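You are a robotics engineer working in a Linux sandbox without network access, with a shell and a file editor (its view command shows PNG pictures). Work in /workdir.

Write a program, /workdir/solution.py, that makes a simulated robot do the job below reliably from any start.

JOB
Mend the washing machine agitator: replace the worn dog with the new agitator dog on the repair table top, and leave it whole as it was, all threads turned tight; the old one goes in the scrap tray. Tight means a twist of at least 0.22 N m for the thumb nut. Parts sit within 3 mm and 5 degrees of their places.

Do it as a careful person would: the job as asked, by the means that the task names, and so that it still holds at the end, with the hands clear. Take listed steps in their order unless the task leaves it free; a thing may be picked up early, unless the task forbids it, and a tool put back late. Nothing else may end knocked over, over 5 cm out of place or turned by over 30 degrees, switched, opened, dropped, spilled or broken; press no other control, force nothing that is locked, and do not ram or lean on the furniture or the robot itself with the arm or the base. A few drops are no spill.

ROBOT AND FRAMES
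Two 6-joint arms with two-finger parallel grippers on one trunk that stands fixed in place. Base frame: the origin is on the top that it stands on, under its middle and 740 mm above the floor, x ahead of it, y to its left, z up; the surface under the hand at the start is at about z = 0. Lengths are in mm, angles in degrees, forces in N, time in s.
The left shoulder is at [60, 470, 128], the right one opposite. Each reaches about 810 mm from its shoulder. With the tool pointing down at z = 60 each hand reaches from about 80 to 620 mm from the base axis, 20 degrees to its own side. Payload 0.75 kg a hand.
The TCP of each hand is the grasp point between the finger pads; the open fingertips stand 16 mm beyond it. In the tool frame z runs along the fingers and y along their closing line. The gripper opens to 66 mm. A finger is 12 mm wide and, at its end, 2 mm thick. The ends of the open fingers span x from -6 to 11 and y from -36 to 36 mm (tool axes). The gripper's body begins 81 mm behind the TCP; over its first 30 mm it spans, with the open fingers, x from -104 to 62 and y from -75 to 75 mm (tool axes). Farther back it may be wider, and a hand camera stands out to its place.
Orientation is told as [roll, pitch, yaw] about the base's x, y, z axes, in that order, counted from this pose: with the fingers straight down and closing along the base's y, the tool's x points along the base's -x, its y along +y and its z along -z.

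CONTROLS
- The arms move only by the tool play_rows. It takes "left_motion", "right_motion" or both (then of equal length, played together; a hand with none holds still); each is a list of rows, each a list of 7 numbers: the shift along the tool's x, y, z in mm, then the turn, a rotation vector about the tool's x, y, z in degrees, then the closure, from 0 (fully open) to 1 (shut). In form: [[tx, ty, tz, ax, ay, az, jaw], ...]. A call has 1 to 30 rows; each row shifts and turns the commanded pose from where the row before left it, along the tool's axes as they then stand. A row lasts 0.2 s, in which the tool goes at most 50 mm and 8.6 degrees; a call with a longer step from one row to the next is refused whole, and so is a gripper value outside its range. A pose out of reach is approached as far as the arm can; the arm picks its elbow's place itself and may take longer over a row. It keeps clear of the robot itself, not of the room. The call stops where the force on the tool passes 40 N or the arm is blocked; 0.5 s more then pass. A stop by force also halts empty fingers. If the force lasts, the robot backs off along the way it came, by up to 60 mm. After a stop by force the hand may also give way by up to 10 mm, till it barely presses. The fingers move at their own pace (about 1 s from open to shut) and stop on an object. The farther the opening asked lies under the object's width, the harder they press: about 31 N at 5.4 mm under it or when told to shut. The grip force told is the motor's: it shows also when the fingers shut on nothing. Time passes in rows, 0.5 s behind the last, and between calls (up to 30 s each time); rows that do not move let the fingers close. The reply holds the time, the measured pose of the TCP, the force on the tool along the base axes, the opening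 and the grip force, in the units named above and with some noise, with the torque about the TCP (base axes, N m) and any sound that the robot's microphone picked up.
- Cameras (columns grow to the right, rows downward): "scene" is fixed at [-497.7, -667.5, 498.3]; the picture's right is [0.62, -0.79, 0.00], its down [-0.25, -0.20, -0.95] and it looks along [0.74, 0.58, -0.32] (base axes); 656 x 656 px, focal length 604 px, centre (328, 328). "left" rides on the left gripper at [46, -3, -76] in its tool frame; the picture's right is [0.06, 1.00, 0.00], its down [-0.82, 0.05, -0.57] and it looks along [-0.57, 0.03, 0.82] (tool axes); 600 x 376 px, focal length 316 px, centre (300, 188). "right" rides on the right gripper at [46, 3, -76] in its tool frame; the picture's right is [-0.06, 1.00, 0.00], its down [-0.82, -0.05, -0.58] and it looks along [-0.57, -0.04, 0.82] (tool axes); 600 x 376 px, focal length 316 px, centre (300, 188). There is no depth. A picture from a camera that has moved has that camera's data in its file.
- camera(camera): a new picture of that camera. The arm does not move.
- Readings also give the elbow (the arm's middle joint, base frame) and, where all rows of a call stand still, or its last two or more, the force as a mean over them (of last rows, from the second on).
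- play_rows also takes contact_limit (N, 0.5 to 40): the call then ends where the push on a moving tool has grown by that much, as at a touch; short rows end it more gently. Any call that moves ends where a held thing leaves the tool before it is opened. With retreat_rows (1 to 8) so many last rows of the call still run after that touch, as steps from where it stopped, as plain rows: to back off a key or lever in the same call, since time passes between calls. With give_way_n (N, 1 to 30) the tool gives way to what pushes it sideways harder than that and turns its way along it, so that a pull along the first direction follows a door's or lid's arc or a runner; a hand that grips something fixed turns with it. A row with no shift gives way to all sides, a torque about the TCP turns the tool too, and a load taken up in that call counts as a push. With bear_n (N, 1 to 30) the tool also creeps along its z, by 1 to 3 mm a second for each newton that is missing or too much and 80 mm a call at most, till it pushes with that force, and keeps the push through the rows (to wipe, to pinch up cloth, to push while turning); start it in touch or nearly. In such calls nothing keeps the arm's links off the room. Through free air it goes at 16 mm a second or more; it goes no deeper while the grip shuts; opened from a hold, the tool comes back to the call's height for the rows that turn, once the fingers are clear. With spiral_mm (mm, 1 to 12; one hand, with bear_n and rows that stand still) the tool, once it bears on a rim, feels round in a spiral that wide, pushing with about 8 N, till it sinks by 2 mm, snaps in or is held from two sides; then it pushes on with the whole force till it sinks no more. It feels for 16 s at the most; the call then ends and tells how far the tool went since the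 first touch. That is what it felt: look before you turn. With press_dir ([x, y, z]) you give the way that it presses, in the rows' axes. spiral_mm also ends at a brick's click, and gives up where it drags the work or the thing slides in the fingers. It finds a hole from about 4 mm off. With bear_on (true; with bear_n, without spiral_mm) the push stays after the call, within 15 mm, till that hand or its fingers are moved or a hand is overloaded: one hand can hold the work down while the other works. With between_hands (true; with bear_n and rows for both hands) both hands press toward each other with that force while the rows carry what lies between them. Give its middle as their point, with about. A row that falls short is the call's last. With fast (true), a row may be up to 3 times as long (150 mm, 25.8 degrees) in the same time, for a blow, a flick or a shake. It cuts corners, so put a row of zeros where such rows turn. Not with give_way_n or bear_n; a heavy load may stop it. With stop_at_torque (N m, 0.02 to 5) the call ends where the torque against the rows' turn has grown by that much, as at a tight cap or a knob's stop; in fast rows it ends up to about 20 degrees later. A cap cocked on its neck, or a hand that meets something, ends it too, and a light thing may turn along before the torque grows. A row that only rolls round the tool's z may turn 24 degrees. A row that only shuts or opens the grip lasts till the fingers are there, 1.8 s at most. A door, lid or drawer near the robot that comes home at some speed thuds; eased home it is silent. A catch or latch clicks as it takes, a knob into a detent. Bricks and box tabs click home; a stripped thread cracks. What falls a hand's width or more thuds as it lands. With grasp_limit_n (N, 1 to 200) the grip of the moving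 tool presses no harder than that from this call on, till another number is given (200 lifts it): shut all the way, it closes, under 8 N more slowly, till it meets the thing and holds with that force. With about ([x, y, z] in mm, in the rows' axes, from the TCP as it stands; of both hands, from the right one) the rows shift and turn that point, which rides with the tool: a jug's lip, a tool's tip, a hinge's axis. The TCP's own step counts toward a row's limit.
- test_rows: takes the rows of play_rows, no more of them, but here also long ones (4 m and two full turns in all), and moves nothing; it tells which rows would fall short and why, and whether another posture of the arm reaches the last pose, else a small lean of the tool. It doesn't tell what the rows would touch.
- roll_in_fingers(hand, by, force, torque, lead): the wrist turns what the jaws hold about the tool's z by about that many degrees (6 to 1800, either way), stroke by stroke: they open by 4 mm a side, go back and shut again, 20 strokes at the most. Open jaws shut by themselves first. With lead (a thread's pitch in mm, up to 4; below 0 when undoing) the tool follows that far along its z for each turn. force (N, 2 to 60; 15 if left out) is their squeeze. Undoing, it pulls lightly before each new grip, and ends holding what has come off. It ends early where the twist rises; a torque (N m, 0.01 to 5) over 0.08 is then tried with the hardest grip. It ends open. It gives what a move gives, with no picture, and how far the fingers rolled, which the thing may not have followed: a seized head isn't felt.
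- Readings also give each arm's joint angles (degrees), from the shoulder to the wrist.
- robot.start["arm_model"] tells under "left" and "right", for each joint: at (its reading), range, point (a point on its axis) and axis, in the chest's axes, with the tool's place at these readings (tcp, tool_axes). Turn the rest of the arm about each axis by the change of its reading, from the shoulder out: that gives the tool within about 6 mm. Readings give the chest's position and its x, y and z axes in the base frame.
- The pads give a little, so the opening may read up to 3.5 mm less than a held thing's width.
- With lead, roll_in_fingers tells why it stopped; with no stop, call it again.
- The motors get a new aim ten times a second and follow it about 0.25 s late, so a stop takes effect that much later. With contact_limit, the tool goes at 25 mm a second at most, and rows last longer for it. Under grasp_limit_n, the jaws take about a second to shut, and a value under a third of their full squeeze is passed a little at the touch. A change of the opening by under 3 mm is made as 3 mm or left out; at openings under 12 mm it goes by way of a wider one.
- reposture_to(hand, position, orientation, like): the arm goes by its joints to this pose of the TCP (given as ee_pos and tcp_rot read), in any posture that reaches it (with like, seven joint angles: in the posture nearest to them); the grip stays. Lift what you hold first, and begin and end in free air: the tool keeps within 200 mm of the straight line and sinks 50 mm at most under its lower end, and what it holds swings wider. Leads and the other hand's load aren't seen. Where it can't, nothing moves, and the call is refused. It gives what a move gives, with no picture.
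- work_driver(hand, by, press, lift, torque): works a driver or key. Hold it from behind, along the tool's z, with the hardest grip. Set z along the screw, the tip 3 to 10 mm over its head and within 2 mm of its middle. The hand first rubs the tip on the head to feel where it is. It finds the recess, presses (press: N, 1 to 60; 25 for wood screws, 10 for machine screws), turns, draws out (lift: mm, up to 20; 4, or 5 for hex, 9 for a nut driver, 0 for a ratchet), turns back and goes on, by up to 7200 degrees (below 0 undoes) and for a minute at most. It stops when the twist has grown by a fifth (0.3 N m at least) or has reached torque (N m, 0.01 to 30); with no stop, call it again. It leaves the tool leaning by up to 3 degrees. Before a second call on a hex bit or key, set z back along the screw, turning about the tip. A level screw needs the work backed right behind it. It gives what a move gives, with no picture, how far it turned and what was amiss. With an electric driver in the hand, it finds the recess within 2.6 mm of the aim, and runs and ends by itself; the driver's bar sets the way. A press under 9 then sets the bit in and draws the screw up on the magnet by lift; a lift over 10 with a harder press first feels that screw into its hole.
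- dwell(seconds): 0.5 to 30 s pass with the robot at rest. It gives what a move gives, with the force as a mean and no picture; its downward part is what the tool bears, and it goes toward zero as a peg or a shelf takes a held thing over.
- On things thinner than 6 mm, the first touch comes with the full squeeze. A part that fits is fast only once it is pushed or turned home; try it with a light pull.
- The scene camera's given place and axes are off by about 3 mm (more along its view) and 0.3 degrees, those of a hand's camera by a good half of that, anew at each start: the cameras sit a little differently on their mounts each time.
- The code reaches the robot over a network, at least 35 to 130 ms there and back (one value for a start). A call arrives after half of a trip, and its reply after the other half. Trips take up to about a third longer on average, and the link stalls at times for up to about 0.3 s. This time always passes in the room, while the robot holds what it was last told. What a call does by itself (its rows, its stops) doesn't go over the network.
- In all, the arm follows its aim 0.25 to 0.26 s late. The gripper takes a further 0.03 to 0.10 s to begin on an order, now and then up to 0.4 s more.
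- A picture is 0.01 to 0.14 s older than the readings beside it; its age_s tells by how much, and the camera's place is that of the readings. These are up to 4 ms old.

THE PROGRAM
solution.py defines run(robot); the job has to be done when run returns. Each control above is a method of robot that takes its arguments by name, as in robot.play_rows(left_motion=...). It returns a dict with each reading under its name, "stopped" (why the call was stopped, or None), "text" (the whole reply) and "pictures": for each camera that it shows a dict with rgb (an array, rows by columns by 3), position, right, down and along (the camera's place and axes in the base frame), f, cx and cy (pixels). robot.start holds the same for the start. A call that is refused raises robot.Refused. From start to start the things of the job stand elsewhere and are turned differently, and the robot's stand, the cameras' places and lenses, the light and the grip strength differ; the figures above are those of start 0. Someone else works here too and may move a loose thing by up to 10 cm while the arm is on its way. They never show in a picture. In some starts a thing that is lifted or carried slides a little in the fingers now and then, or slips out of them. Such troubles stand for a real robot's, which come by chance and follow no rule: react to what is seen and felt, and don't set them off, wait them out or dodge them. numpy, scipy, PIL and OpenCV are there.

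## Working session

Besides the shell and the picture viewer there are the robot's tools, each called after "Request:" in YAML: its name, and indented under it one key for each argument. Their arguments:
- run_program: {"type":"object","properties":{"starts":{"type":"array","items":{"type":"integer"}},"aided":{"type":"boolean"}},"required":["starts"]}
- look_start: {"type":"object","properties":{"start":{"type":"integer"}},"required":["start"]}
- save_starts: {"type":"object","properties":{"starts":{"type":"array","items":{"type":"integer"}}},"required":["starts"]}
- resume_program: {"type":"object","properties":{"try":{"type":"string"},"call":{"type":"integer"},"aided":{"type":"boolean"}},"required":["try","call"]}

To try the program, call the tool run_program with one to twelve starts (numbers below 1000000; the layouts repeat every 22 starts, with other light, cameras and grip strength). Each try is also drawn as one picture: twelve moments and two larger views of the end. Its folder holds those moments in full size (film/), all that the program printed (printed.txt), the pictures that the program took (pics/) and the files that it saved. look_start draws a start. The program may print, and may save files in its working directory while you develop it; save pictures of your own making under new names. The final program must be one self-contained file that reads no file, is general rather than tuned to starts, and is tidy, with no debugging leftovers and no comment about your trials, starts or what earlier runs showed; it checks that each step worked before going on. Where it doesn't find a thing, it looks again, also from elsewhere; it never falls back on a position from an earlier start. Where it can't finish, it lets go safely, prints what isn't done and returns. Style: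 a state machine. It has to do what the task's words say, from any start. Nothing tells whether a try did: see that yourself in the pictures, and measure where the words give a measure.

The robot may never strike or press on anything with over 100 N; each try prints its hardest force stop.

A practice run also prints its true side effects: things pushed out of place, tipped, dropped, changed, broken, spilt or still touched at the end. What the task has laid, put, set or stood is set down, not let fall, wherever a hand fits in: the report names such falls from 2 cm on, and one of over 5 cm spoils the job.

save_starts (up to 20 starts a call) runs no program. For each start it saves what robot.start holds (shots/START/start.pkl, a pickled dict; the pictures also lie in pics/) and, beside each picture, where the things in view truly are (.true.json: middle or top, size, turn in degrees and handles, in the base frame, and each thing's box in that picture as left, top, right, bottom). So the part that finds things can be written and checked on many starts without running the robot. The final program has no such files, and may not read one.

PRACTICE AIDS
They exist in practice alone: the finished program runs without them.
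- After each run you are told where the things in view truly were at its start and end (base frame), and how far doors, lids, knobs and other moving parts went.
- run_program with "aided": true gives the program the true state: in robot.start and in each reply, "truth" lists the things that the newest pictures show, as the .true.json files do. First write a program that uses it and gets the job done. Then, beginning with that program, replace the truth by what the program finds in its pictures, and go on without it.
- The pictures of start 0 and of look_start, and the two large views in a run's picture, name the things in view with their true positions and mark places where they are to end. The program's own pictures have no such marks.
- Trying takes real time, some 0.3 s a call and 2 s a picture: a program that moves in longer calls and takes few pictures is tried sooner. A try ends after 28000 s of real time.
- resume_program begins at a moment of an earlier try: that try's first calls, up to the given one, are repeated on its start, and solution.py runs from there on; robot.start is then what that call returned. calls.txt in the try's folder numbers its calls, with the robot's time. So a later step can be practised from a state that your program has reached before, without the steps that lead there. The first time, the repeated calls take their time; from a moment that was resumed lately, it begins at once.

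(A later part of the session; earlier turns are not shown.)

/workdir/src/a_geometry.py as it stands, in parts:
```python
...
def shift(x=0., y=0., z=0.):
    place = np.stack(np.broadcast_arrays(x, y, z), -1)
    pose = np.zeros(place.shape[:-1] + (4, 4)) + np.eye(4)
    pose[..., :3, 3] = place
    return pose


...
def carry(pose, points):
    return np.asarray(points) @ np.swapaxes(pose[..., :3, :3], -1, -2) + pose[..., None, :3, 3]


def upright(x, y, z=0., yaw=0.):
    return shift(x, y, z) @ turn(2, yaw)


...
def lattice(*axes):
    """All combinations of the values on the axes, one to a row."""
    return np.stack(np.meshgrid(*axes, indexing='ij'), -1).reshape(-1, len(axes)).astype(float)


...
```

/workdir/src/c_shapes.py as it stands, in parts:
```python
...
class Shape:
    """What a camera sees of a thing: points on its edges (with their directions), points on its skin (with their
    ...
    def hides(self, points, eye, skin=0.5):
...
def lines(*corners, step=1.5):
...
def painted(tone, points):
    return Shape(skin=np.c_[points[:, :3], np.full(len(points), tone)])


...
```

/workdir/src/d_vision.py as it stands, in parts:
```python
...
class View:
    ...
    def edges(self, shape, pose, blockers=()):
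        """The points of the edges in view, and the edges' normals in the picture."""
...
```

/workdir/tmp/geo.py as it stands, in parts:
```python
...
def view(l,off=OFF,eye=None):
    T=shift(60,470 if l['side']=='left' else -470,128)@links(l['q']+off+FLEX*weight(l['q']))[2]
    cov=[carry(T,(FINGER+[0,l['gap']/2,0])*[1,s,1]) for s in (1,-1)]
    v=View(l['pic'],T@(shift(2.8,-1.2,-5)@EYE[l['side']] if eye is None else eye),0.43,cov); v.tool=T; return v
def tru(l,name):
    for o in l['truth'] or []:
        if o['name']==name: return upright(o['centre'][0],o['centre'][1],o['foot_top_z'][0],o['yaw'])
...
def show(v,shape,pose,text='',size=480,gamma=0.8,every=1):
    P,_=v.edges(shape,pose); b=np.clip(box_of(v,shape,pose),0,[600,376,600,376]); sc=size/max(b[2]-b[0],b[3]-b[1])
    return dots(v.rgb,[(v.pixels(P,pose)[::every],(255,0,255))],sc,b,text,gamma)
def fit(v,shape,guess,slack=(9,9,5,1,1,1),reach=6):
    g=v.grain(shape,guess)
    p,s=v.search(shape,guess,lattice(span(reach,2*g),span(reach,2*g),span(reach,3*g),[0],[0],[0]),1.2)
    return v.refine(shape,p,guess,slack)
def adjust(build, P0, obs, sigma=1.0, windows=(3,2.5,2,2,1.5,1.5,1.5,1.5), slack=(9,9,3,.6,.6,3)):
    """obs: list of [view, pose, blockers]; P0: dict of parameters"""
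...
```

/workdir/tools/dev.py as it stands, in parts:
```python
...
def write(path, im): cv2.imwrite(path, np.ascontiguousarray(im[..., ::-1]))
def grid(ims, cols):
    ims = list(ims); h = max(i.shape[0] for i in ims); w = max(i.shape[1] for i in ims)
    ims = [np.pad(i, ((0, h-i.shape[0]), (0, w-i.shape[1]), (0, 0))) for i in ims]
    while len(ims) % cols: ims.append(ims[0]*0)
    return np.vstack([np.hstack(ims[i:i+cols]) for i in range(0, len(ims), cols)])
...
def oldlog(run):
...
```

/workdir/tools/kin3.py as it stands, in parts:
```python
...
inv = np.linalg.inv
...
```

```bash
cd /workdir && cat src/c_shapes.py src/d_vision.py
```

```text
# ---------------------------------------------------------------- shapes of the parts

WOOD, PALE, SLATE, BLUE, RED, YELLOW, BROWN, STEEL = range(8)


class Shape:
    """What a camera sees of a thing: points on its edges (with their directions), points on its skin (with their
    colours), and the rings (inner and outer radius, bottom, top) and boxes that hide what lies behind them."""

    def __init__(self, edges=(), skin=(), rings=(), boxes=()):
        self.edges, self.skin = np.reshape(edges, (-1, 6)), np.reshape(skin, (-1, 4))
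        self.rings, self.boxes = np.reshape(rings, (-1, 4)), list(boxes)

    def __add__(self, other):
        return Shape(np.r_[self.edges, other.edges], np.r_[self.skin, other.skin], np.r_[self.rings, other.rings],
                     self.boxes + other.boxes)

    def at(self, pose):
        """The shape moved within its assembly; rings stay on the axis."""
        edges = np.c_[carry(pose, self.edges[:, :3]), self.edges[:, 3:] @ pose[:3, :3].T]
        return Shape(edges, np.c_[carry(pose, self.skin[:, :3]), self.skin[:, 3]],
                     self.rings + np.array([0, 0, 1, 1]) * pose[2, 3],
                     [(frame @ inv(pose), low, high) for frame, low, high in self.boxes])

    def hides(self, points, eye, skin=0.5):
        ray = eye - points + 1e-6
        hidden = np.zeros(len(points), bool)
        nearest = -(points[:, :2] * ray[:, :2]).sum(1) / (ray[:, :2] ** 2).sum(1)

        def radius(t):
            return norm(points[:, :2] + t[:, None] * ray[:, :2], axis=1)

        for inner, outer, bottom, top in self.rings:
            enter, leave = np.sort(np.clip(([[bottom + skin], [top - skin]] - points[:, 2]) / ray[:, 2], 0, 1), 0)
            hidden |= ((leave > enter) & (radius(np.clip(nearest, enter, leave)) < outer - skin)
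                       & (np.maximum(radius(enter), radius(leave)) > inner + skin))
        for frame, low, high in self.boxes:
            ends = (np.array([low + skin, high - skin])[:, None] - carry(frame, points)) / (ray @ frame[:3, :3].T)
            hidden |= ends.max(0).min(1).clip(None, 1) > ends.min(0).max(1).clip(0)
        return hidden

    def outline(self, eye):
        """The edges, with the lines along which the eye grazes the round sides."""
        edges, bearing = [self.edges], np.arctan2(eye[1], eye[0])
        for _, radius, bottom, top in self.rings:
            if top - bottom > 10 and norm(eye[:2]) > 1.2 * radius:
                for angle in bearing + np.array([-1, 1]) * np.arccos(radius / norm(eye[:2])):
                    x, y = radius * np.cos(angle), radius * np.sin(angle)
                    edges.append(lines((x, y, bottom), (x, y, top), step=3).edges)
        return np.vstack(edges)


def circle(radius, z, step=2.5):
    angle = np.linspace(0, 2 * np.pi, int(np.clip(2 * np.pi * radius / step, 16, 160)), endpoint=False)
    cos, sin = np.cos(angle), np.sin(angle)
    return np.c_[radius * cos, radius * sin, z + 0 * cos, -sin, cos, 0 * cos]


def lines(*corners, step=1.5):
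    edges = []
    for start, end in zip(np.array(corners[:-1], float), np.array(corners[1:], float)):
        length = norm(end - start)
        count = int(np.clip(round(length / step), 1, 20))
        edges += [[*(start + (end - start) * (i + 0.5) / count), *(end - start) / length] for i in range(count)]
    return Shape(edges)


def painted(tone, points):
    return Shape(skin=np.c_[points[:, :3], np.full(len(points), tone)])


def lathe(tone, rings, circles):
    """A round part: its solid rings, and the circles (radius, height) that show as edges."""
    skin = []
    for inner, outer, bottom, top in rings:
        rim = min(2., (outer - inner) / 2)
        skin += [circle(radius, top, 12) for radius in (inner + rim, outer - rim)]
        skin += [circle(outer, z, 12) for z in np.arange(bottom + 3, top - 2, 12)]
    return Shape(np.vstack([circle(*c) for c in circles]), rings=rings) + painted(tone, np.vstack(skin))


def prism(tone, corners, height, core):
    """An upright prism over the corners, solid over the rectangle core (x and y, least and greatest)."""
    low, high = np.array([*core[:2], 0.]), np.array([*core[2:], height])
    shape = Shape(boxes=[(np.eye(4), low, high)])
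    shape += painted(tone, lattice(*np.linspace(low + 2, high - 2, 4).T))
    for z in (0, height):
        shape += lines(*[(x, y, z) for x, y in corners + corners[:1]])
    return sum((lines((x, y, 0), (x, y, height), step=2.5) for x, y in corners), shape)


def dog(tone, tooth):
    """The teeth point along x."""
    teeth = [corner for y in (-9, -3, 3) for corner in ((TOOTH_ROOT, y), (TOOTH_ROOT + tooth, y + TOOTH_TIP))]
    return prism(tone, [(-8, -9), *teeth, (TOOTH_ROOT, 9), (-8, 9)], 22, (-8, -9, TOOTH_ROOT, 9))


def fourfold(shape):
    return sum((shape.at(turn(2, angle)) for angle in (90, 180, 270)), shape)


TOOTH_ROOT, TOOTH_TIP, POCKET_RADIUS = 4., 5., 28.
CUP = lathe(BLUE, [(38, 42, 0, 51), (0, 38, 10, 25), (0, 15, 25, 70), (0, 12, 70, 73)],
            [(42, 51), (38, 51.5), (15.3, 69.7), (12.2, 73), (42, 0)])
NUT = lathe(RED, [(4.5, 16.6, 0, 18)], [(16.4, 17.5), (4.5, 18), (16.4, 0.5)])
RETAINER = lathe(SLATE, [(4.5, 45, 0, 5), (33, 37, 5, 13), (4.5, 19.5, 5, 20)],
                 [(45, 5), (45, 0), (33, 13), (37, 12), (19.5, 20), (4.5, 20)])
SLEEVE = lathe(PALE, [(15, 24, 80, 96), (15, 45, 70, 80), (41, 45, 0, 70)], [(24, 96), (15, 96), (45, 80), (45, 0)])
NEW_DOG, WORN_DOG = dog(YELLOW, 4.), dog(BROWN, 1.)
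RIB = lines((50, -2.5, 45), (104, -2.5, 15), step=4) + lines((50, 2.5, 45), (104, 2.5, 15), step=4)
BASE = (lathe(PALE, [(0, 110, 0, 6), (0, 40, 6, 55), (0, 40, 60, 107)], [(110, 6), (110, 0), (40, 107)])
        + lathe(SLATE, [(40, 48, 55, 60)], [(48, 60), (48, 55)]) + fourfold(RIB.at(turn(2, 45))))
STUD = Shape(rings=[(0, 5.5, 112, 156), (0, 4, 156, 189), (0, 3, 189, 210)])
POCKET = (lines((-8, -10, 6), (8, -10, 6), (8, 10, 6), (-8, 10, 6), (-8, -10, 6))
          + lines((-10, -12, 6), (10, -12, 6), (10, 12, 6), (-10, 12, 6), (-10, -12, 6)))
CARRIER = lathe(SLATE, [(0, 38.5, 107, 112)], [(38.5, 112), (38.5, 107)]) + fourfold(POCKET.at(shift(POCKET_RADIUS, 0, 112)))


# ---------------------------------------------------------------- finding shapes in pictures

def ramp(value, zero, one):
    return np.clip((value - zero) / (one - zero), 0, 1)


def hues(rgb):
    """Warmth (red over blue), redness (red over green) and lightness of each pixel."""
    red, green, blue = np.moveaxis(cv2.GaussianBlur(rgb.astype(np.float32), (0, 0), 1) + 6, -1, 0)
    return np.log(red / blue), np.log(red / green), green


class View:
    """A picture and the pose of its camera. wood is the warmth that the table top has in this camera."""

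    def __init__(self, picture, pose, wood, covers=()):
        self.rgb, self.pose = picture['rgb'], pose
        self.focal, self.centre = picture['f'], np.array([picture['cx'], picture['cy']]) - 0.5
        covered = np.pad(np.zeros(np.subtract(self.rgb.shape[:2], 2), np.uint8), 1, constant_values=1)
        for corners in covers:
            cv2.fillConvexPoly(covered, cv2.convexHull(self.pixels(corners).astype(np.int32)), 1)
        self.clear = 1 - cv2.dilate(covered, np.ones((7, 7))).astype(np.float32)
        warmth, redness, light = hues(self.rgb)
        warmth -= wood
        tones = {
            WOOD: ramp(abs(warmth - 0.06), 0.3, 0.2) * ramp(redness, 0.4, 0.3),
            PALE: ramp(warmth, -0.1, -0.22) * ramp(warmth, -0.8, -0.6) * ramp(light, 60, 90),
            SLATE: ramp(warmth, -0.25, -0.4) * ramp(warmth, -1.2, -0.9) * ramp(light, 170, 130),
            BLUE: ramp(warmth, -0.8, -1.1),
            RED: ramp(redness, 0.55, 0.8),
            YELLOW: ramp(warmth - 2 * redness, 0.2, 0.45),
            BROWN: ramp(redness, 0.15, 0.25) * ramp(redness, 0.8, 0.6) * ramp(light, 130, 100),
            STEEL: ramp(warmth, -0.1, -0.22) * ramp(warmth, -0.8, -0.6) + ramp(redness, 0.3, 0.5)}
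        known = self.clear * np.maximum(ramp(light, 35, 55), ramp(abs(warmth + 0.3), 0.3, 0.5))
        self.tones = {tone: (2 * np.minimum(match, 1) - 1) * known for tone, match in tones.items()}
        level = cv2.GaussianBlur(np.sqrt(self.rgb.astype(np.float32) + 4) * 16, (0, 0), 0.7)
        level = 0.55 * level + 0.45 * level.mean(2, keepdims=True)
        across, down = (cv2.Scharr(level, -1, *order) / 32 for order in ((1, 0), (0, 1)))
        self.slopes = np.stack([(across * across).mean(2), (across * down).mean(2), (down * down).mean(2)], -1)

    def pixels(self, points, pose=np.eye(4)):
        seen = carry(inv(self.pose) @ pose, points)
        return seen[..., :2] / np.maximum(seen[..., 2:], 1) * self.focal + self.centre

    @staticmethod
    def sample(image, pixels, method=cv2.INTER_LINEAR):
        pixels = np.clip(pixels, -9, 2000).astype(np.float32)
        return cv2.remap(image, pixels[..., 0], pixels[..., 1], method)

    def eye(self, pose):
        return (inv(pose) @ self.pose)[:3, 3]

    def grain(self, shape, pose):
        """The length of a pixel at the shape."""
        return norm(self.eye(pose) - shape.skin[:, :3].mean(0)) / self.focal

    def contrast(self, pixels, normals, blur=0.):
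        """How steeply the picture changes along the normals, from 0 to 1."""
        slopes = cv2.GaussianBlur(self.slopes, (0, 0), blur) if blur else self.slopes
        xx, xy, yy = np.moveaxis(self.sample(slopes, pixels, cv2.INTER_CUBIC), -1, 0)
        x, y = normals[..., 0], normals[..., 1]
        slope = np.sqrt(np.maximum(xx * x * x + 2 * xy * x * y + yy * y * y, 0))
        return slope / (slope + 4)

    def edges(self, shape, pose, blockers=()):
        """The points of the edges in view, and the edges' normals in the picture."""
        eye = self.eye(pose)
        edges = shape.outline(eye)
        pixels = self.pixels(edges[:, :3], pose)
        along = self.pixels(edges[:, :3] + edges[:, 3:], pose) - pixels
        seen = ~shape.hides(edges[:, :3], eye) & (self.sample(self.clear, pixels[None])[0] > 0.9)
        for blocker, place in blockers:
            seen &= ~blocker.hides(carry(inv(place) @ pose, edges[:, :3]), self.eye(place), -1.5)
        normals = along[:, ::-1] * [1, -1] / (norm(along, axis=1, keepdims=True) + 1e-9)
        return edges[seen, :3], normals[seen]

    def colour_match(self, shape, poses, seen_as=None):
        """For each pose, from -1 to 1, how well the skin's colours agree; what cannot be seen counts 0."""
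        skin = shape.skin if seen_as is None else shape.skin[~shape.hides(shape.skin[:, :3], self.eye(seen_as))]
        skin, total = skin[::len(skin) // 150 + 1], np.zeros(len(poses))
        for tone, first in itertools.product(set(skin[:, 3]), range(0, len(poses), 8000)):
            pixels = self.pixels(skin[skin[:, 3] == tone, :3], poses[first:first + 8000])
            total[first:first + 8000] += self.sample(self.tones[tone], pixels).sum(1)
        return total / len(skin)

    def search(self, shape, pose, steps, blur=0., blockers=()):
        """The best of the poses that the steps lead to, and its score."""
        poses = nudge(pose, steps)
        points, normals = self.edges(shape, pose, blockers)
        if len(points) < 10:
            return pose, -1.
        every = len(points) // 200 + 1
        pixels = self.pixels(points[::every], poses)
        score = (self.contrast(pixels, normals[::every], blur) * self.sample(self.clear, pixels)).mean(1)
        score += 0.15 * self.colour_match(shape, poses, pose)
        return poses[score.argmax()], score.max()

    def measure(self, pixels, normals, window):
        """How far along each normal the nearest clear edge lies, and its merit (0 where there is none)."""
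        walk = span(window + 1, 0.5)
        profile = self.contrast(pixels[:, None] + normals[:, None] * walk[:, None], normals[:, None])
        before, here, after, walk = profile[:, :-2], profile[:, 1:-1], profile[:, 2:], walk[1:-1]
        merit = here * ((here >= before) & (here > after) & (here > 0.22)) * np.exp(-(walk / window) ** 2 / 2)
        peak = np.arange(len(pixels)), merit.argmax(1)
        bend = np.minimum(before - 2 * here + after, -1e-6)[peak]
        return walk[peak[1]] + np.clip((before - after)[peak] / bend / 4, -0.5, 0.5), merit[peak]

    def refine(self, shape, pose, expected, slack, windows=(3, 2.5, 2, 1.5, 1.5), blockers=()):
        """Draws the edges onto the picture's. slack is how far, in each of six ways, the pose may lie from the
        expected one. Gives the pose, the share of the edges found, and the picture's information on the pose."""
        prior = np.diag(np.asarray(slack, float) ** -2)
        for window in windows:
            points, normals = self.edges(shape, pose, blockers)
            if len(points) < 15:
                return pose, 0., prior * 0
            pixels = self.pixels(points, pose)
            miss, merit = self.measure(pixels, normals, window)
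            rates = ((self.pixels(points, nudge(pose, np.eye(6) * 0.01)) - pixels) * normals).sum(2).T / 0.01
            step = np.zeros(6)
            for _ in range(4):
                trust = merit / (1 + ((miss - rates @ step) / (window / 3)) ** 2) * 400 / max(len(points), 100)
                information = rates.T @ (rates * trust[:, None])
                step = np.linalg.solve(information + prior, rates.T @ (trust * miss) - prior @ offset(pose, expected))
            pose = nudge(pose, step)
        return pose, np.mean((merit > 0) & (abs(miss - rates @ step) < 0.9)), information
```

```bash
cd /workdir && cat tools/arm3.py tools/dev.py tmp/geo.py
```

```text
import pickle
np.set_printoptions(precision=2, suppress=True, linewidth=170)
OUT = open('out.txt', 'w') if __name__ not in ('lib3',) else None
LOG = []
def log(*a): print(*a, file=OUT, flush=True)
def save(): pickle.dump(LOG, open('log.pkl', 'wb'))
def show(r, names=None):
    for o in r.get('truth', []):
        if names is None or any(n in o['name'] for n in names): log('   ', *[f'{v}' for k, v in o.items() if k != 'box'])
def truth(r, name):
    for o in r.get('truth', []):
        if o['name'] == name: return o
def down(p, yaw, lean=0.): return shift(*p)@turn(2, yaw)@turn(1, lean)@DOWN
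def angles(T): return Rotation.from_matrix((T@DOWN)[:3, :3]).as_euler('xyz', degrees=True)
SAG = np.array([0, -0.145, -0.12, -0.85, -0.1, 0])
FLEX = np.array([0, 0, 0, -0.3, -0.28, -3.0])
BAND, BAND_LOAD = np.array([0.3, 0.02, 0.4, 0.12, 0.07, 0.29]), np.array([0, 0.088, 0, 0, 0, 0])
class Arm:
    def __init__(s, robot, side, off=np.zeros(6)):
        s.robot, s.side = robot, side
        s.base = shift(60, 470 if side == 'left' else -470, 128); s.offset = np.array(off, float)
        s.note(robot.start); s.resync(); s.jaw = 1-s.gap/66 if robot.start[side+'_gripper_force'] < 3 else 1.
        s.jaw = float(np.clip(s.jaw, 0, 1))
    def note(s, r):
        s.r = r; s.q = joints(inv(s.base)@reading(r, s.side)); s.T = s.tool(s.q)
        s.force = np.array(r[s.side+'_force']); s.gap = r[s.side+'_finger_gap']
    def tool(s, q): return s.base@links(q+s.offset+FLEX*weight(q))[2]
    def solve(s, T):
        q = joints(inv(s.base)@T)-s.offset
        return q-FLEX*weight(q)
    def resync(s):
        s.command = links(s.q+SAG*weight(s.q))[2]; s.trim = np.zeros(6); s.bias = np.zeros(6); s.way = np.zeros(6)
    def send(s, targets, quiet=False, **k):
        rows = []
        for T in targets:
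            rows.append([*np.round(untwist(inv(s.command)@T), 4).tolist(), s.jaw]); s.command = T
        for i in range(0, len(rows), 30):
            r = s.robot.play_rows(**{s.side+'_motion': rows[i:i+30]}, **k); s.note(r)
            if r['stopped']: s.resync(); break
        return r
    def run(s, Q, relax=True, learn=True, quiet=False, **k):
        Q = np.array(Q); last = s.q.copy(); way = np.zeros(6); ways = []
        for q in Q:
            moved = np.abs(q-last) > 0.03
            way = np.where(moved, np.sign(q-last), way); last = np.where(moved, q, last); ways.append(way)
        W = weight(Q); span = np.abs(Q[-1]-s.q)
        s.trim = s.bias+(s.trim-s.bias)*np.exp(-span/1.5)
        rest = Q+SAG*W+s.trim; C = rest+np.array(ways)*(BAND+BAND_LOAD*np.abs(W))
        C = np.vstack([C, C[-1], C[-1], rest[-1]]) if relax else C
        r = s.send(links(C)[2], **k); miss = s.q-Q[-1]
        if learn and not r['stopped']:
            s.trim = s.trim-miss*np.where(way != 0, 0.8, 0.5)
            s.bias = s.bias+(s.trim-s.bias)*0.3*(span > 1)
        if not quiet: s.say(r, 'err', (s.T-s.tool(Q[-1]))[:3, 3], 'dq', miss)
        return r
    def say(s, r, *a):
        log(f"t={r['t']}", s.T[:3, 3].round(1), angles(s.T).round(1), *a, 'F', s.force, r[s.side+'_torque'], 'gap', s.gap, r[s.side+'_gripper_force'], r['stopped'] or '')
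        extra = [l for l in r['text'].split('\n') if not l.startswith(('t:', 'left_', 'right_', 'chest', 'left joints', 'right joints'))]
        if extra: log('   >>', extra)
    def line(s, G, step=25.):
        d = G[:3, 3]-s.T[:3, 3]; rv = untwist(inv(s.T)@G)*[0, 0, 0, 1, 1, 1]
        n = int(max(np.linalg.norm(d)/step, np.linalg.norm(rv)/6))+1
        Q = s.solve(np.array([shift(*(d*t))@s.T@twist(rv*t) for t in np.arange(1, n+1)/n]))
        assert np.isfinite(Q).all() and np.abs(Q[:, 0]).max() < 76 and Q[:, 4].max() < 125, Q
        return Q
    def go(s, G, step=25., **k): return s.run(s.line(G, step), **k)
    def swing(s, G, **k):
        q = s.solve(G); n = int(np.abs(q-s.q).sum()/6)+1
        return s.run(s.q+(q-s.q)*np.arange(1, n+1)[:, None]/n, **k)
    def settle(s, G, tol=0.35, n=12):
        scale = np.array([tol, tol, 0.9, 0.6, 0.6, 0.7])
        def error(q):
            T = s.tool(q); return np.r_[(T-G)[:3, 3], untwist(T@inv(G))[3:]]/scale
        for i in range(n):
            e = error(s.q)
            if np.hypot(e[0], e[1]) < 1 and np.abs(e).max() < 1: break
            Jm = np.array([error(s.q+d*0.1)-e for d in np.eye(6)]).T/0.1
            for use in ([3, 4], [3, 4, 5], [1, 3, 4], [2, 3, 4], [0, 3, 4, 5], [1, 2, 3, 4], range(6)):
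                dq = np.zeros(6); dq[use] = -np.linalg.lstsq(Jm[:, use], e)[0]
                if np.abs(e+Jm@dq).max() < 0.8: break
            s.run([s.q+dq], quiet=True)
        s.say(s.r, 'settled', i, error(s.q)*scale)
    def grip(s, gap, **k):
        s.jaw = float(np.clip(1-gap/66, 0, 1)); r = s.send([s.command], **k); s.say(r, 'grip'); return r
    def dwell(s, t=1.):
        r = s.robot.dwell(seconds=t); s.note(r); s.say(r, 'dwell'); return r
    def look(s, tag='', cam=None):
        r = s.robot.camera(camera=cam or s.side)
        LOG.append(dict(side=s.side, cam=cam or s.side, tag=tag, T=s.T, q=s.q, gap=s.gap, pic=r['pictures'][cam or s.side], truth=r.get('truth')))
        return r
OFF = [1.04, 0.21, 0.28, -0.89, -1.25, -1.68]
def run(robot):
    try: main(robot)
    finally: save()
import glob, pickle, json, os
for _f in sorted(glob.glob('/workdir/src/[a-z]_*.py')): exec(compile(open(_f).read(), _f, 'exec'))
np.set_printoptions(precision=2, suppress=True, linewidth=170)
def write(path, im): cv2.imwrite(path, np.ascontiguousarray(im[..., ::-1]))
def grid(ims, cols):
    ims = list(ims); h = max(i.shape[0] for i in ims); w = max(i.shape[1] for i in ims)
    ims = [np.pad(i, ((0, h-i.shape[0]), (0, w-i.shape[1]), (0, 0))) for i in ims]
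    while len(ims) % cols: ims.append(ims[0]*0)
    return np.vstack([np.hstack(ims[i:i+cols]) for i in range(0, len(ims), cols)])
def dots(rgb, items, sc=3, box=None, text='', gamma=1., size=14):
    im = cv2.resize((255*(rgb/255.)**gamma).astype('uint8'), None, fx=sc, fy=sc, interpolation=cv2.INTER_CUBIC)
    for uv, col in items:
        for p in uv:
            if np.abs(p).max() < 3000: cv2.circle(im, tuple(int(v) for v in np.round(((p+0.5)*sc-0.5)*16)), size, col, -1, cv2.LINE_AA, 4)
    if box is not None:
        b = np.clip(np.array(box)*sc, 0, None).astype(int); im = im[b[1]:b[3], b[0]:b[2]]
    if rgb.shape[0] == 376: im = im[::-1, ::-1]
    im = np.ascontiguousarray(im); cv2.putText(im, text, (4, 16), 0, 0.5, (255, 0, 255), 1)
    return im
def oldlog(run):
    D = pickle.load(open(f'/workdir/runs/{run}/log.pkl', 'rb')); out = []
    if isinstance(D, list): return [dict(l, run=run) for l in D if l['cam'] != 'scene']
    last = None
    for l in D['log']:
        if l['kind'] != 'pic': last = l['r']; continue
        r = l.get('r') if l.get('r') and l['side']+'_ee_pos' in l['r'] else last
        side = l['side']; a = r[side+'_tcp_rot']
        T = shift(*r[side+'_ee_pos'])@turn(2, a[2])@turn(1, a[1])@turn(0, a[0])@DOWN
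        pic = l.get('pic') or l['r']['pictures'][side]
        if pic['rgb'].shape[0] != 376: continue
        out.append(dict(side=side, tag=l.get('tag', ''), q=posture(inv(shift(60, 470 if side == 'left' else -470, 128))@T), gap=r[side+'_finger_gap'], pic=pic, truth=l.get('truth') or l['r'].get('truth'), run=run))
    return out
exec(open('/workdir/tools/dev.py').read())
EYE={'right':twist([46.5,2.73,-76.31,-26.87,-28.56,90.22]),'left':twist([46.43,-2.81,-75.64,-28.06,-26.45,83.61])}
FLEX = np.array([0, 0, 0, -0.3, -0.28, -3.0]); OFF=np.array([1.04, 0.21, 0.28, -0.89, -1.25, -1.68])
FINGER=np.array([(6.5,0,17),(-5,0,17),(6.5,2.5,17),(-17,0,-55),(25,25,-56),(-17,60,-55),(22,60,-58)])
def view(l,off=OFF,eye=None):
    T=shift(60,470 if l['side']=='left' else -470,128)@links(l['q']+off+FLEX*weight(l['q']))[2]
    cov=[carry(T,(FINGER+[0,l['gap']/2,0])*[1,s,1]) for s in (1,-1)]
    v=View(l['pic'],T@(shift(2.8,-1.2,-5)@EYE[l['side']] if eye is None else eye),0.43,cov); v.tool=T; return v
def tru(l,name):
    for o in l['truth'] or []:
        if o['name']==name: return upright(o['centre'][0],o['centre'][1],o['foot_top_z'][0],o['yaw'])
def box_of(v,shape,pose,pad=12):
    P,_=v.edges(shape,pose); uv=v.pixels(P,pose); return [*(uv.min(0)-pad),*(uv.max(0)+pad)]
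def show(v,shape,pose,text='',size=480,gamma=0.8,every=1):
    P,_=v.edges(shape,pose); b=np.clip(box_of(v,shape,pose),0,[600,376,600,376]); sc=size/max(b[2]-b[0],b[3]-b[1])
    return dots(v.rgb,[(v.pixels(P,pose)[::every],(255,0,255))],sc,b,text,gamma)
def fit(v,shape,guess,slack=(9,9,5,1,1,1),reach=6):
    g=v.grain(shape,guess)
    p,s=v.search(shape,guess,lattice(span(reach,2*g),span(reach,2*g),span(reach,3*g),[0],[0],[0]),1.2)
    return v.refine(shape,p,guess,slack)
def adjust(build, P0, obs, sigma=1.0, windows=(3,2.5,2,2,1.5,1.5,1.5,1.5), slack=(9,9,3,.6,.6,3)):
    """obs: list of [view, pose, blockers]; P0: dict of parameters"""
    names=list(P0); x0=np.array([P0[k] for k in names],float); x=x0.copy(); n=len(x); E=[o[1] for o in obs]
    pr=np.diag(np.array(slack,float)**-2)
    for w in windows:
        S=build(**dict(zip(names,x))); D=[]
        for e in np.eye(n):
            for h in (1e-3,-1e-3):
                S2=build(**dict(zip(names,x+e*h)))
                if len(S2.edges)==len(S.edges): break
            D.append((S2,h))
        H=np.eye(n)/sigma**2; b=-(x-x0)/sigma**2; keep=[]; allr=[]; Q=[]
        for o,ex in zip(obs,E):
            v,pose=o[:2]; eye=v.eye(pose); full=S.outline(eye)[:,:3]; P,N=v.edges(S,pose,o[2] if len(o)>2 else ())
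            idx=np.array([np.abs(full-p).sum(1).argmin() for p in P]); uv=v.pixels(P,pose); miss,merit=v.measure(uv,N,w)
            A=((v.pixels(P,nudge(pose,np.eye(6)*.01))-uv)*N).sum(2).T/.01
            B=[]
            for S2,h in D:
                f2=S2.outline(eye)[:,:3]; B.append(((v.pixels(f2[idx],pose)-uv)*N).sum(1)/h if len(f2)==len(full) else 0*miss)
            B=np.array(B).T; t=merit/(1+(miss/(w/2.5))**2)*400/max(len(P),100)
            AA=A.T@(A*t[:,None])+pr; AB=A.T@(B*t[:,None]); Ab=A.T@(t*miss)-pr@offset(pose,ex)
            H+=B.T@(B*t[:,None])-AB.T@np.linalg.solve(AA,AB); b+=B.T@(t*miss)-AB.T@np.linalg.solve(AA,Ab); keep.append((AA,AB,Ab)); allr.append(miss[merit>0]); Q.append(np.mean((merit>0)&(abs(miss)<.9)))
        dx=np.linalg.solve(H,b); x+=dx
        for o,(AA,AB,Ab) in zip(obs,keep): o[1]=nudge(o[1],np.linalg.solve(AA,Ab-AB@dx))
    sd=np.sqrt(np.diag(inv(H)))
    print(' '.join(f'{k}={v:.2f}({s:.2f})' for k,v,s in zip(names,x,sd)),'| med',np.median(abs(np.concatenate(allr))).round(2),'q',np.round(Q,2))
    print('   offsets',np.array([offset(o[1],e) for o,e in zip(obs,E)]).mean(0))
    return build(**dict(zip(names,x)))
def gather(runs,name,shape,minq=0.45,slack=(9,9,5,1,1,3),yaws=(0,),maxn=40,maxd=330,cond=None):
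    obs=[]
    for r in runs:
        for i,l in enumerate(oldlog(r+'_start0')):
            if l['gap']<10 or (cond and not cond(l)): continue
            v=view(l)
            for o in l['truth'] or []:
                if o['name']!=name: continue
                g=upright(o['centre'][0],o['centre'][1],o['foot_top_z'][0],o['yaw'])
                if norm(v.eye(g))>maxd or len(v.edges(shape,g)[0])<40: continue
                p,q,I=max((fit(v,shape,g@turn(2,y),slack,4) for y in yaws),key=lambda f:f[1])
                if q>minq and v.colour_match(shape,p[None],p)[0]>0.2: obs.append([v,p,(),f'{r}/{i}'])
    print(name,len(obs)); return obs[::len(obs)//maxn+1]
```

```bash
cd /workdir && cat tmp/t.py; cat tools/kin3.py; cat tools/e16.py; cat tools/e13.py; ls runs; cat start0/pics/000_scene.json; cat shots/0/pics/*scene*.true.json | head -120
```

```text
exec(open('/workdir/tmp/geo.py').read())
ims=[]
def dg(root,tip,ty,tz,w=9,tone=YELLOW):
    S=Shape(boxes=[(np.eye(4),np.array([-7,-9,0.]),np.array([root,9,22.]))])+painted(tone,lattice([-5,0,5],[-7,0,7],[10,15,21]))
    teeth=[c for y in (-9,-3,3) for c in ((root,y),(tip,y+ty))]+[(root,9)]
    S+=lines(*[(x,y,22) for x,y in [(-7,-9),*teeth,(-7,9),(-7,-9)]])+lines(*[(x,y,tz) for x,y in teeth])
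    S+=lines(*[(x,y,0) for x,y in [(-7,-9),(root,-9),(root,9),(-7,9),(-7,-9)]])
    for x,y in teeth[1:-1]: S+=lines((x,y,tz),(x,y,22),step=2.5)
    for x,y in [(-7,-9),(root,-9),(root,9),(-7,9)]: S+=lines((x,y,0),(x,y,22),step=2.5)
    return S
wall=Shape(boxes=[(np.eye(4),np.array([-9,-11,-2.]),np.array([9,11,5.]))])
P=dict(root=7,tip=12,ty=3,tz=9); obs=[]
for r in ('014',):
  for i,l in enumerate(oldlog(r+'_start0')):
    v=view(l)
    for o in l['truth']:
        if o['name']=='agitator dog':
            g=shift(-2,0.5,-1)@upright(o['centre'][0],o['centre'][1],o['foot_top_z'][0],o['yaw']); S=dg(**P)
            if len(v.edges(S,g)[0])<60 or norm(v.eye(g))>215 or i<5: continue
            print(o); ims.append(show(v,S,g,f'{i}',380))
write('tmp/m.png',grid(ims,5))
import numpy as np, cv2
from scipy.spatial.transform import Rotation
UPPER, FORE, HAND = np.array([59.5, 0, 300]), 300., 199.7
DOWN = np.diag([-1., 1, -1, 1])
def turn(axis, angle):
    a = np.radians(angle); i, j = (axis+1) % 3, (axis+2) % 3
    T = np.zeros(np.shape(a)+(4, 4)); T[..., axis, axis] = T[..., 3, 3] = 1
    T[..., i, i] = T[..., j, j] = np.cos(a); T[..., j, i] = np.sin(a); T[..., i, j] = -np.sin(a)
    return T
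def shift(x=0., y=0., z=0.):
    p = np.stack(np.broadcast_arrays(x, y, z), -1)
    T = np.zeros(p.shape[:-1]+(4, 4))+np.eye(4); T[..., :3, 3] = p
    return T
def twist(v):
    T = shift(*v[:3]); T[:3, :3] = cv2.Rodrigues(np.radians(v[3:]))[0]; return T
def untwist(T): return np.r_[T[:3, 3], Rotation.from_matrix(T[:3, :3]).as_rotvec(degrees=True)]
inv = np.linalg.inv
def carry(T, P): return np.asarray(P)@np.swapaxes(T[..., :3, :3], -1, -2)+(T[..., None, :3, 3] if T.ndim > 2 else T[:3, 3])
def links(q):
    q = np.moveaxis(np.asarray(q), -1, 0)
    elbow = turn(2, q[0])@turn(1, q[1])@shift(*UPPER)@turn(1, q[2])
    wrist = elbow@shift(z=FORE)@turn(2, q[3])@turn(1, q[4])
    return elbow, wrist, wrist@turn(2, q[5])@shift(z=HAND)
def joints(T):
    w = T[..., :3, 3]-HAND*T[..., :3, 2]; up = np.linalg.norm(UPPER); d = np.linalg.norm(w, axis=-1)
    with np.errstate(invalid='ignore'):
        line = np.arctan2(np.hypot(w[..., 0], w[..., 1]), w[..., 2])
        q1 = np.degrees(np.arctan2(w[..., 1], w[..., 0]))
        q2 = np.degrees(line-np.arccos((up**2+d**2-FORE**2)/(2*up*d))-np.arctan2(UPPER[0], UPPER[2]))
        q23 = np.degrees(line+np.arccos((FORE**2+d**2-up**2)/(2*FORE*d)))
        R = turn(1, -q23)@turn(2, -q1)@T
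        return np.stack([q1, q2, q23-q2, *np.degrees([np.arctan2(R[..., 1, 2], R[..., 0, 2]), np.arccos(np.clip(R[..., 2, 2], -1, 1)), np.arctan2(R[..., 2, 1], -R[..., 2, 0])])], -1)
def weight(q):
    elbow, wrist, tool = links(q); e, w = elbow[..., :3, 3], wrist[..., :3, 3]; c = (tool@[-8, 0, -105, 1])[..., :3]
    hand = 0.7*(c-w)+0.12*47*wrist[..., :3, 2]
    fore = hand+1.32*(w-e)
    whole = fore+2.14*e
    moment = lambda axis, arm: -9.81e-3*(axis[..., 0]*arm[..., 1]-axis[..., 1]*arm[..., 0])
    return np.stack([0*e[..., 0], moment(elbow[..., :3, 1], whole), moment(elbow[..., :3, 1], fore), moment(elbow[..., :3, 2], hand), moment(wrist[..., :3, 1], hand), moment(tool[..., :3, 2], hand)], -1)
def reading(r, side):
    a = r[side+'_tcp_rot']; return shift(*r[side+'_ee_pos'])@turn(2, a[2])@turn(1, a[1])@turn(0, a[0])@DOWN
def main(robot):
    h = Arm(robot, 'right', OFF); A = np.array([199., -99, 0.])
    at = lambda z, d=(0, 0, 0), lean=30, y=0: down(A+[0, 0, z]+d, y, lean)
    h.jaw = 1-56/66
    h.swing(at(290)); h.look('cup'); h.go(at(255), 10); h.settle(at(255), 0.8, 3); h.look('cup'); h.go(at(230), 8); h.settle(at(230), 0.8, 3); h.look('cup'); h.grip(0); r = h.look('held'); show(r, ['cup', 'base'])
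    for d, step in [((30, 0, 0), 4), ((70, 0, 0), 8), ((70, -50, 0), 4), ((70, -100, 0), 8), ((0, -50, 0), 8), ((0, 0, 0), 16)]:
        h.go(at(230, d), step); r = h.look('drag'); show(r, ['cup', 'base']); h.look('drag', 'scene')
    h.grip(56); h.go(at(290), 10); r = h.look('after'); show(r, ['cup', 'base'])
    A[:2] = truth(r, 'agitator base')['centre'][:2]
    h.go(at(270, lean=0)); h.go(at(232, lean=0), 8); h.settle(at(232, lean=0), 0.8, 3); h.grip(0)
    for z in range(233, 246):
        h.go(at(z, lean=0), relax=False, learn=False); r = h.look('pull'); show(r, ['cup', 'base'])
    h.go(at(265, lean=0), 5); h.dwell(1); h.look('held'); h.go(at(250, lean=0), 5); h.settle(at(250, lean=0), 0.6, 4)
    for z in [244, 240, 238, 236, 235, 234, 233, 232, 231, 230, 229, 228, 227, 226]:
        h.go(at(z, lean=0), relax=False, learn=False); r = h.look('push'); show(r, ['cup'])
        if h.force[2] > 30: break
    h.go(at(232, lean=0)); h.grip(52); h.go(at(280, lean=0)); r = h.look('after'); show(r, ['cup', 'base'])
def press(h, at, zs, lim=6):
    for z in zs:
        h.go(at(z), 2, relax=False, learn=False)
        if h.force[2] > lim: break
def main(robot):
    h = Arm(robot, 'right', OFF); A = np.array([214, -102.4, 0.])
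    at = lambda z, d=(0, 0, 0), y=60: down(A+[0, 0, z]+d, y)
    h.jaw = 0.
    h.go(shift(0, 0, 100)@h.T); h.swing(at(260)); h.swing(down([149, -278, 260], 60))
    h.go(down([149, -278, 130], 60)); h.look('sleeve'); h.go(down([149, -278, 100], 60), 8); h.settle(down([149, -278, 100], 60), 0.8, 3); h.grip(0); h.look('held')
    h.go(down([149, -278, 325], 60)); h.swing(at(325)); h.settle(at(325), 0.8, 3); h.look('held')
    h.go(at(260), 10); h.settle(at(260), 0.6, 3); r = h.look('held'); show(r, ['sleeve', 'base'])
    for d in [(0, 3.5, 0), (-2.5, 0, 0), (0, 0, 0)]:
        log('offset', d)
        h.go(at(238, d), 10); h.settle(at(238, d), 0.6, 4)
        press(h, lambda z: at(z, d), [232, 226, 220, 214, 210, 206, 202, 190, 175, 165, 161, 158]); r = h.look('held'); show(r, ['sleeve', 'base'])
        if h.T[2, 3] < 165: break
    h.grip(66); h.go(at(235)); r = h.look('sleeve on'); show(r, ['sleeve', 'base']); A[:2] = truth(r, 'agitator base')['centre'][:2]
    h.go(at(260)); P = lambda z: down([319, -483, z], 20)
    h.swing(P(260)); h.jaw = 1-52/66; h.go(P(55)); h.look('retainer'); h.go(P(24), 8); h.settle(P(24), 0.8, 3); h.grip(0); h.look('held')
    h.go(P(260)); h.swing(at(260)); h.settle(at(260), 0.8, 3); h.look('held')
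    h.go(at(237), 8); h.settle(at(237), 0.5, 5); r = h.look('held'); show(r, ['ret', 'base'])
    press(h, at, [233, 229, 220, 212, 208, 204, 195, 185, 181, 178]); r = h.look('held'); show(r, ['ret', 'base'])
    h.grip(52); h.go(at(235)); r = h.look('ret on'); show(r, ['ret', 'base']); A[:2] = truth(r, 'agitator base')['centre'][:2]
    h.go(at(260)); P = lambda z: down([301, -262, z], 40)
    h.swing(P(260)); h.jaw = 1-46/66; h.go(P(50)); h.look('nut'); h.go(P(20), 8); h.settle(P(20), 0.6, 4); h.grip(0); h.look('held')
    h.go(P(260)); h.swing(at(260)); h.look('held')
    h.go(at(233), 8); h.settle(at(233), 0.5, 5); r = h.look('held'); show(r, ['nut', 'base'])
    press(h, at, [229, 225, 215, 208, 205, 203, 201]); r = h.look('held'); show(r, ['nut', 'base'])
003_start0
004_start0
005_start0
006_start0
006_start16
006_start7
006_start9
007_start21
008_start0
008_start10
008_start15
008_start7
009_start0
010_start0
011_start0
012_start0
013_start0
014_start0
015_start0
015_start18
015_start9
016_start0
017_start0
018_start0
019_start0
020_start0
021_start0
{"position": [-497.7, -667.5, 498.3], "right": [0.6178, -0.7864, 0.0], "down": [-0.2541, -0.1996, -0.9464], "along": [0.7442, 0.5846, -0.3231], "f": 604.5, "cx": 328.0, "cy": 328.0, "age_s": 0.059}{"time_s": 0.0, "things": [{"name": "agitator base", "centre": [199.0, -99.0, 105.0], "size": [220.0, 220.0, 210.0], "yaw": -104.0, "tilt": 0, "foot_top_z": [0.0, 210.0], "box": [252, 408, 384, 473]}, {"name": "thrust ring", "centre": [199.0, -99.0, 57.0], "size": [96.0, 96.0, 5.0], "yaw": -104.0, "tilt": 0, "foot_top_z": [55.0, 60.0], "box": [289, 402, 346, 421]}, {"name": "agitator dog", "centre": [39.0, -170.0, 11.0], "size": [16.0, 18.0, 22.0], "yaw": 13.0, "tilt": 0, "foot_top_z": [0.0, 22.0], "box": [276, 478, 292, 500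]}, {"name": "auger sleeve", "centre": [199.0, -99.0, 108.0], "size": [124.0, 124.0, 96.0], "yaw": -104.0, "tilt": 0, "foot_top_z": [60.0, 156.0], "box": [279, 355, 356, 417]}, {"name": "retainer plate", "centre": [199.0, -99.0, 166.0], "size": [90.0, 90.0, 20.0], "yaw": -104.0, "tilt": 0, "foot_top_z": [156.0, 176.0], "box": [289, 345, 346, 361]}, {"name": "softener cup", "centre": [199.0, -99.0, 198.0], "size": [84.0, 84.0, 73.0], "yaw": -104.0, "tilt": 0, "foot_top_z": [161.0, 234.0], "box": [290, 300, 344, 356]}, {"name": "scrap", "top": [191.0, 164.0, 4.0], "size": [124.0, 94.0], "yaw": -56.0}, {"name": "leaflet", "centre": [507.0, -301.0, 133.0], "size": [420.0, 193.0, 265.0], "yaw": -91.0, "tilt": 0, "foot_top_z": [0.0, 265.0], "box": [384, 246, 656, 465]}, {"name": "washer parts box", "centre": [530.0, 420.0, 40.0], "size": [100.0, 50.0, 80.0], "yaw": -78.0, "tilt": 0, "foot_top_z": [0.0, 80.0], "box": [219, 293, 264, 332]}]}
```

View /workdir/start0/pics/000_scene.png

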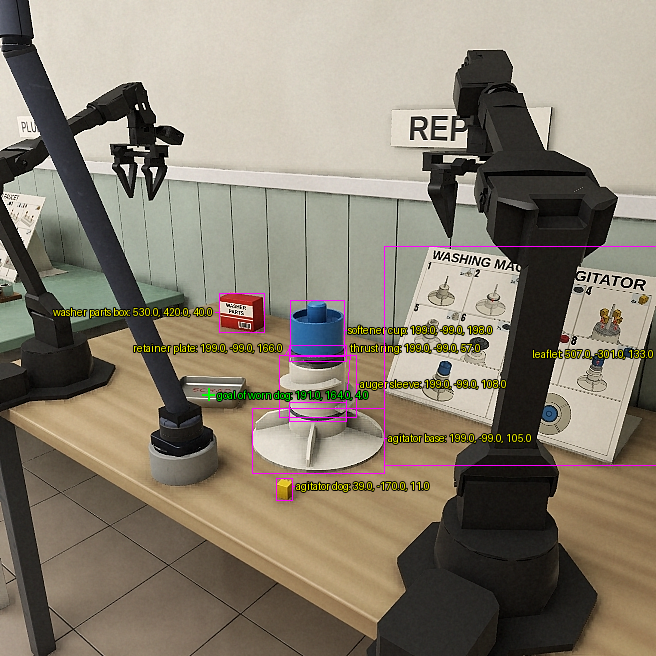

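View /workdir/tmp/m.png

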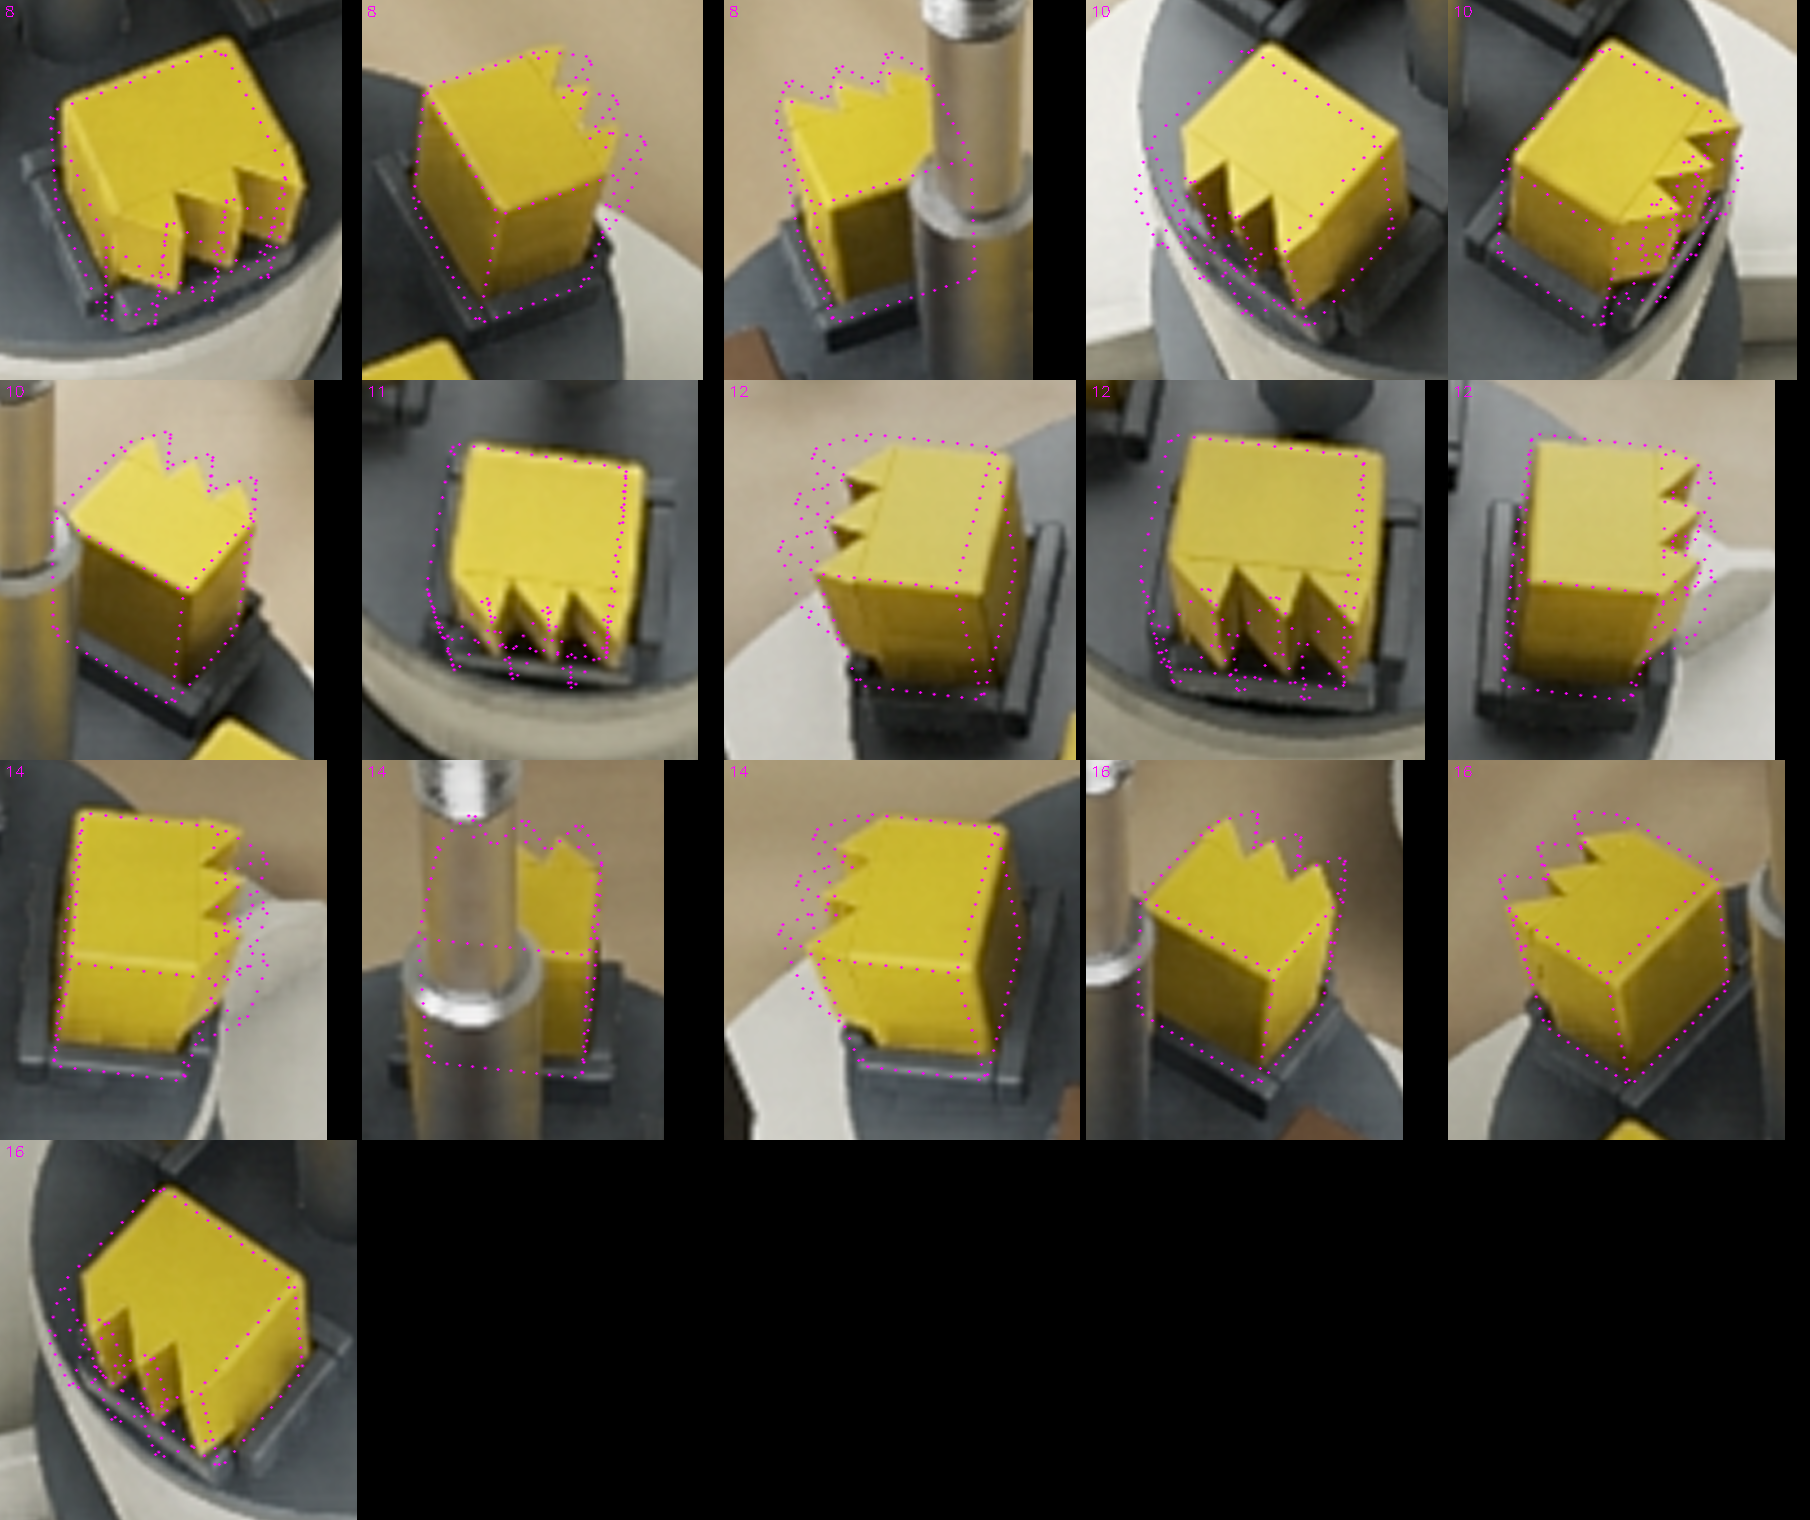

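```bash
cd /workdir && cat > tmp/t.py <<'EOF'
exec(open('/workdir/tmp/geo.py').read())
ims=[]
def dg(root,tip,ty,tz,w=9,h=22,tone=YELLOW):
    S=Shape(boxes=[(np.eye(4),np.array([-7,-9,0.]),np.array([root,9,22.]))])+painted(tone,lattice([-5,0,4],[-7,0,7],[10,15,21.9]))
    teeth=[c for y in (-9,-3,3) for c in ((root,y),(tip,y+ty))]+[(root,9)]
    S+=lines(*[(x,y,22) for x,y in [(-7,-w),*teeth,(-7,w),(-7,-w)]])
    for x,y in teeth[1:-1]: S+=lines((x,y,tz),(x,y,22),step=2.5)
    for x,y in [(-7,-w),(-7,w)]: S+=lines((x,y,7),(x,y,22),step=2.5)
    return S
P=dict(root=6,tip=10,ty=4.5,tz=9,w=9); obs=[]
for r in ('014','017','018'):
  for i,l in enumerate(oldlog(r+'_start0')):
    v=view(l)
    for o in l['truth']:
        if o['name']=='agitator dog':
            g=shift(-2,0.5,-1)@upright(o['centre'][0],o['centre'][1],o['foot_top_z'][0],o['yaw'])@shift(-1.2); S=dg(**P)
            if len(v.edges(S,g)[0])<50 or norm(v.eye(g))>215 or (i<5 and r=='014'): continue
            if STUD.hides(carry(inv(upright(*tru(l,'agitator base')[:2,3]))@g,S.edges[:,:3]),v.eye(upright(*tru(l,'agitator base')[:2,3]))).mean()>0.05: continue
            p,q,I=fit(v,S,g,(3,3,1,1,1,3),3)
            if q>0.45: obs.append([v,p,(),f'{r}/{i}'])
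obs=obs[::len(obs)//24+1]
S=adjust(dg,P,obs)
write('tmp/m.png',grid([show(o[0],S,o[1],o[3],300) for o in obs],6))
EOF
python3 tmp/t.py
```

```text
root=5.68(0.06) tip=9.97(0.05) ty=4.94(0.04) tz=9.00(1.00) w=8.89(0.04) | med 0.23 q [0.9  0.84 0.85 0.81 0.79 0.87 0.91 0.86 0.92 0.91 0.77 0.88 0.95 0.89 0.83 0.92 0.91 0.78 0.94 0.9  0.96]
   offsets [-0.02 -0.02  0.45 -0.08 -0.13 -0.57]
```

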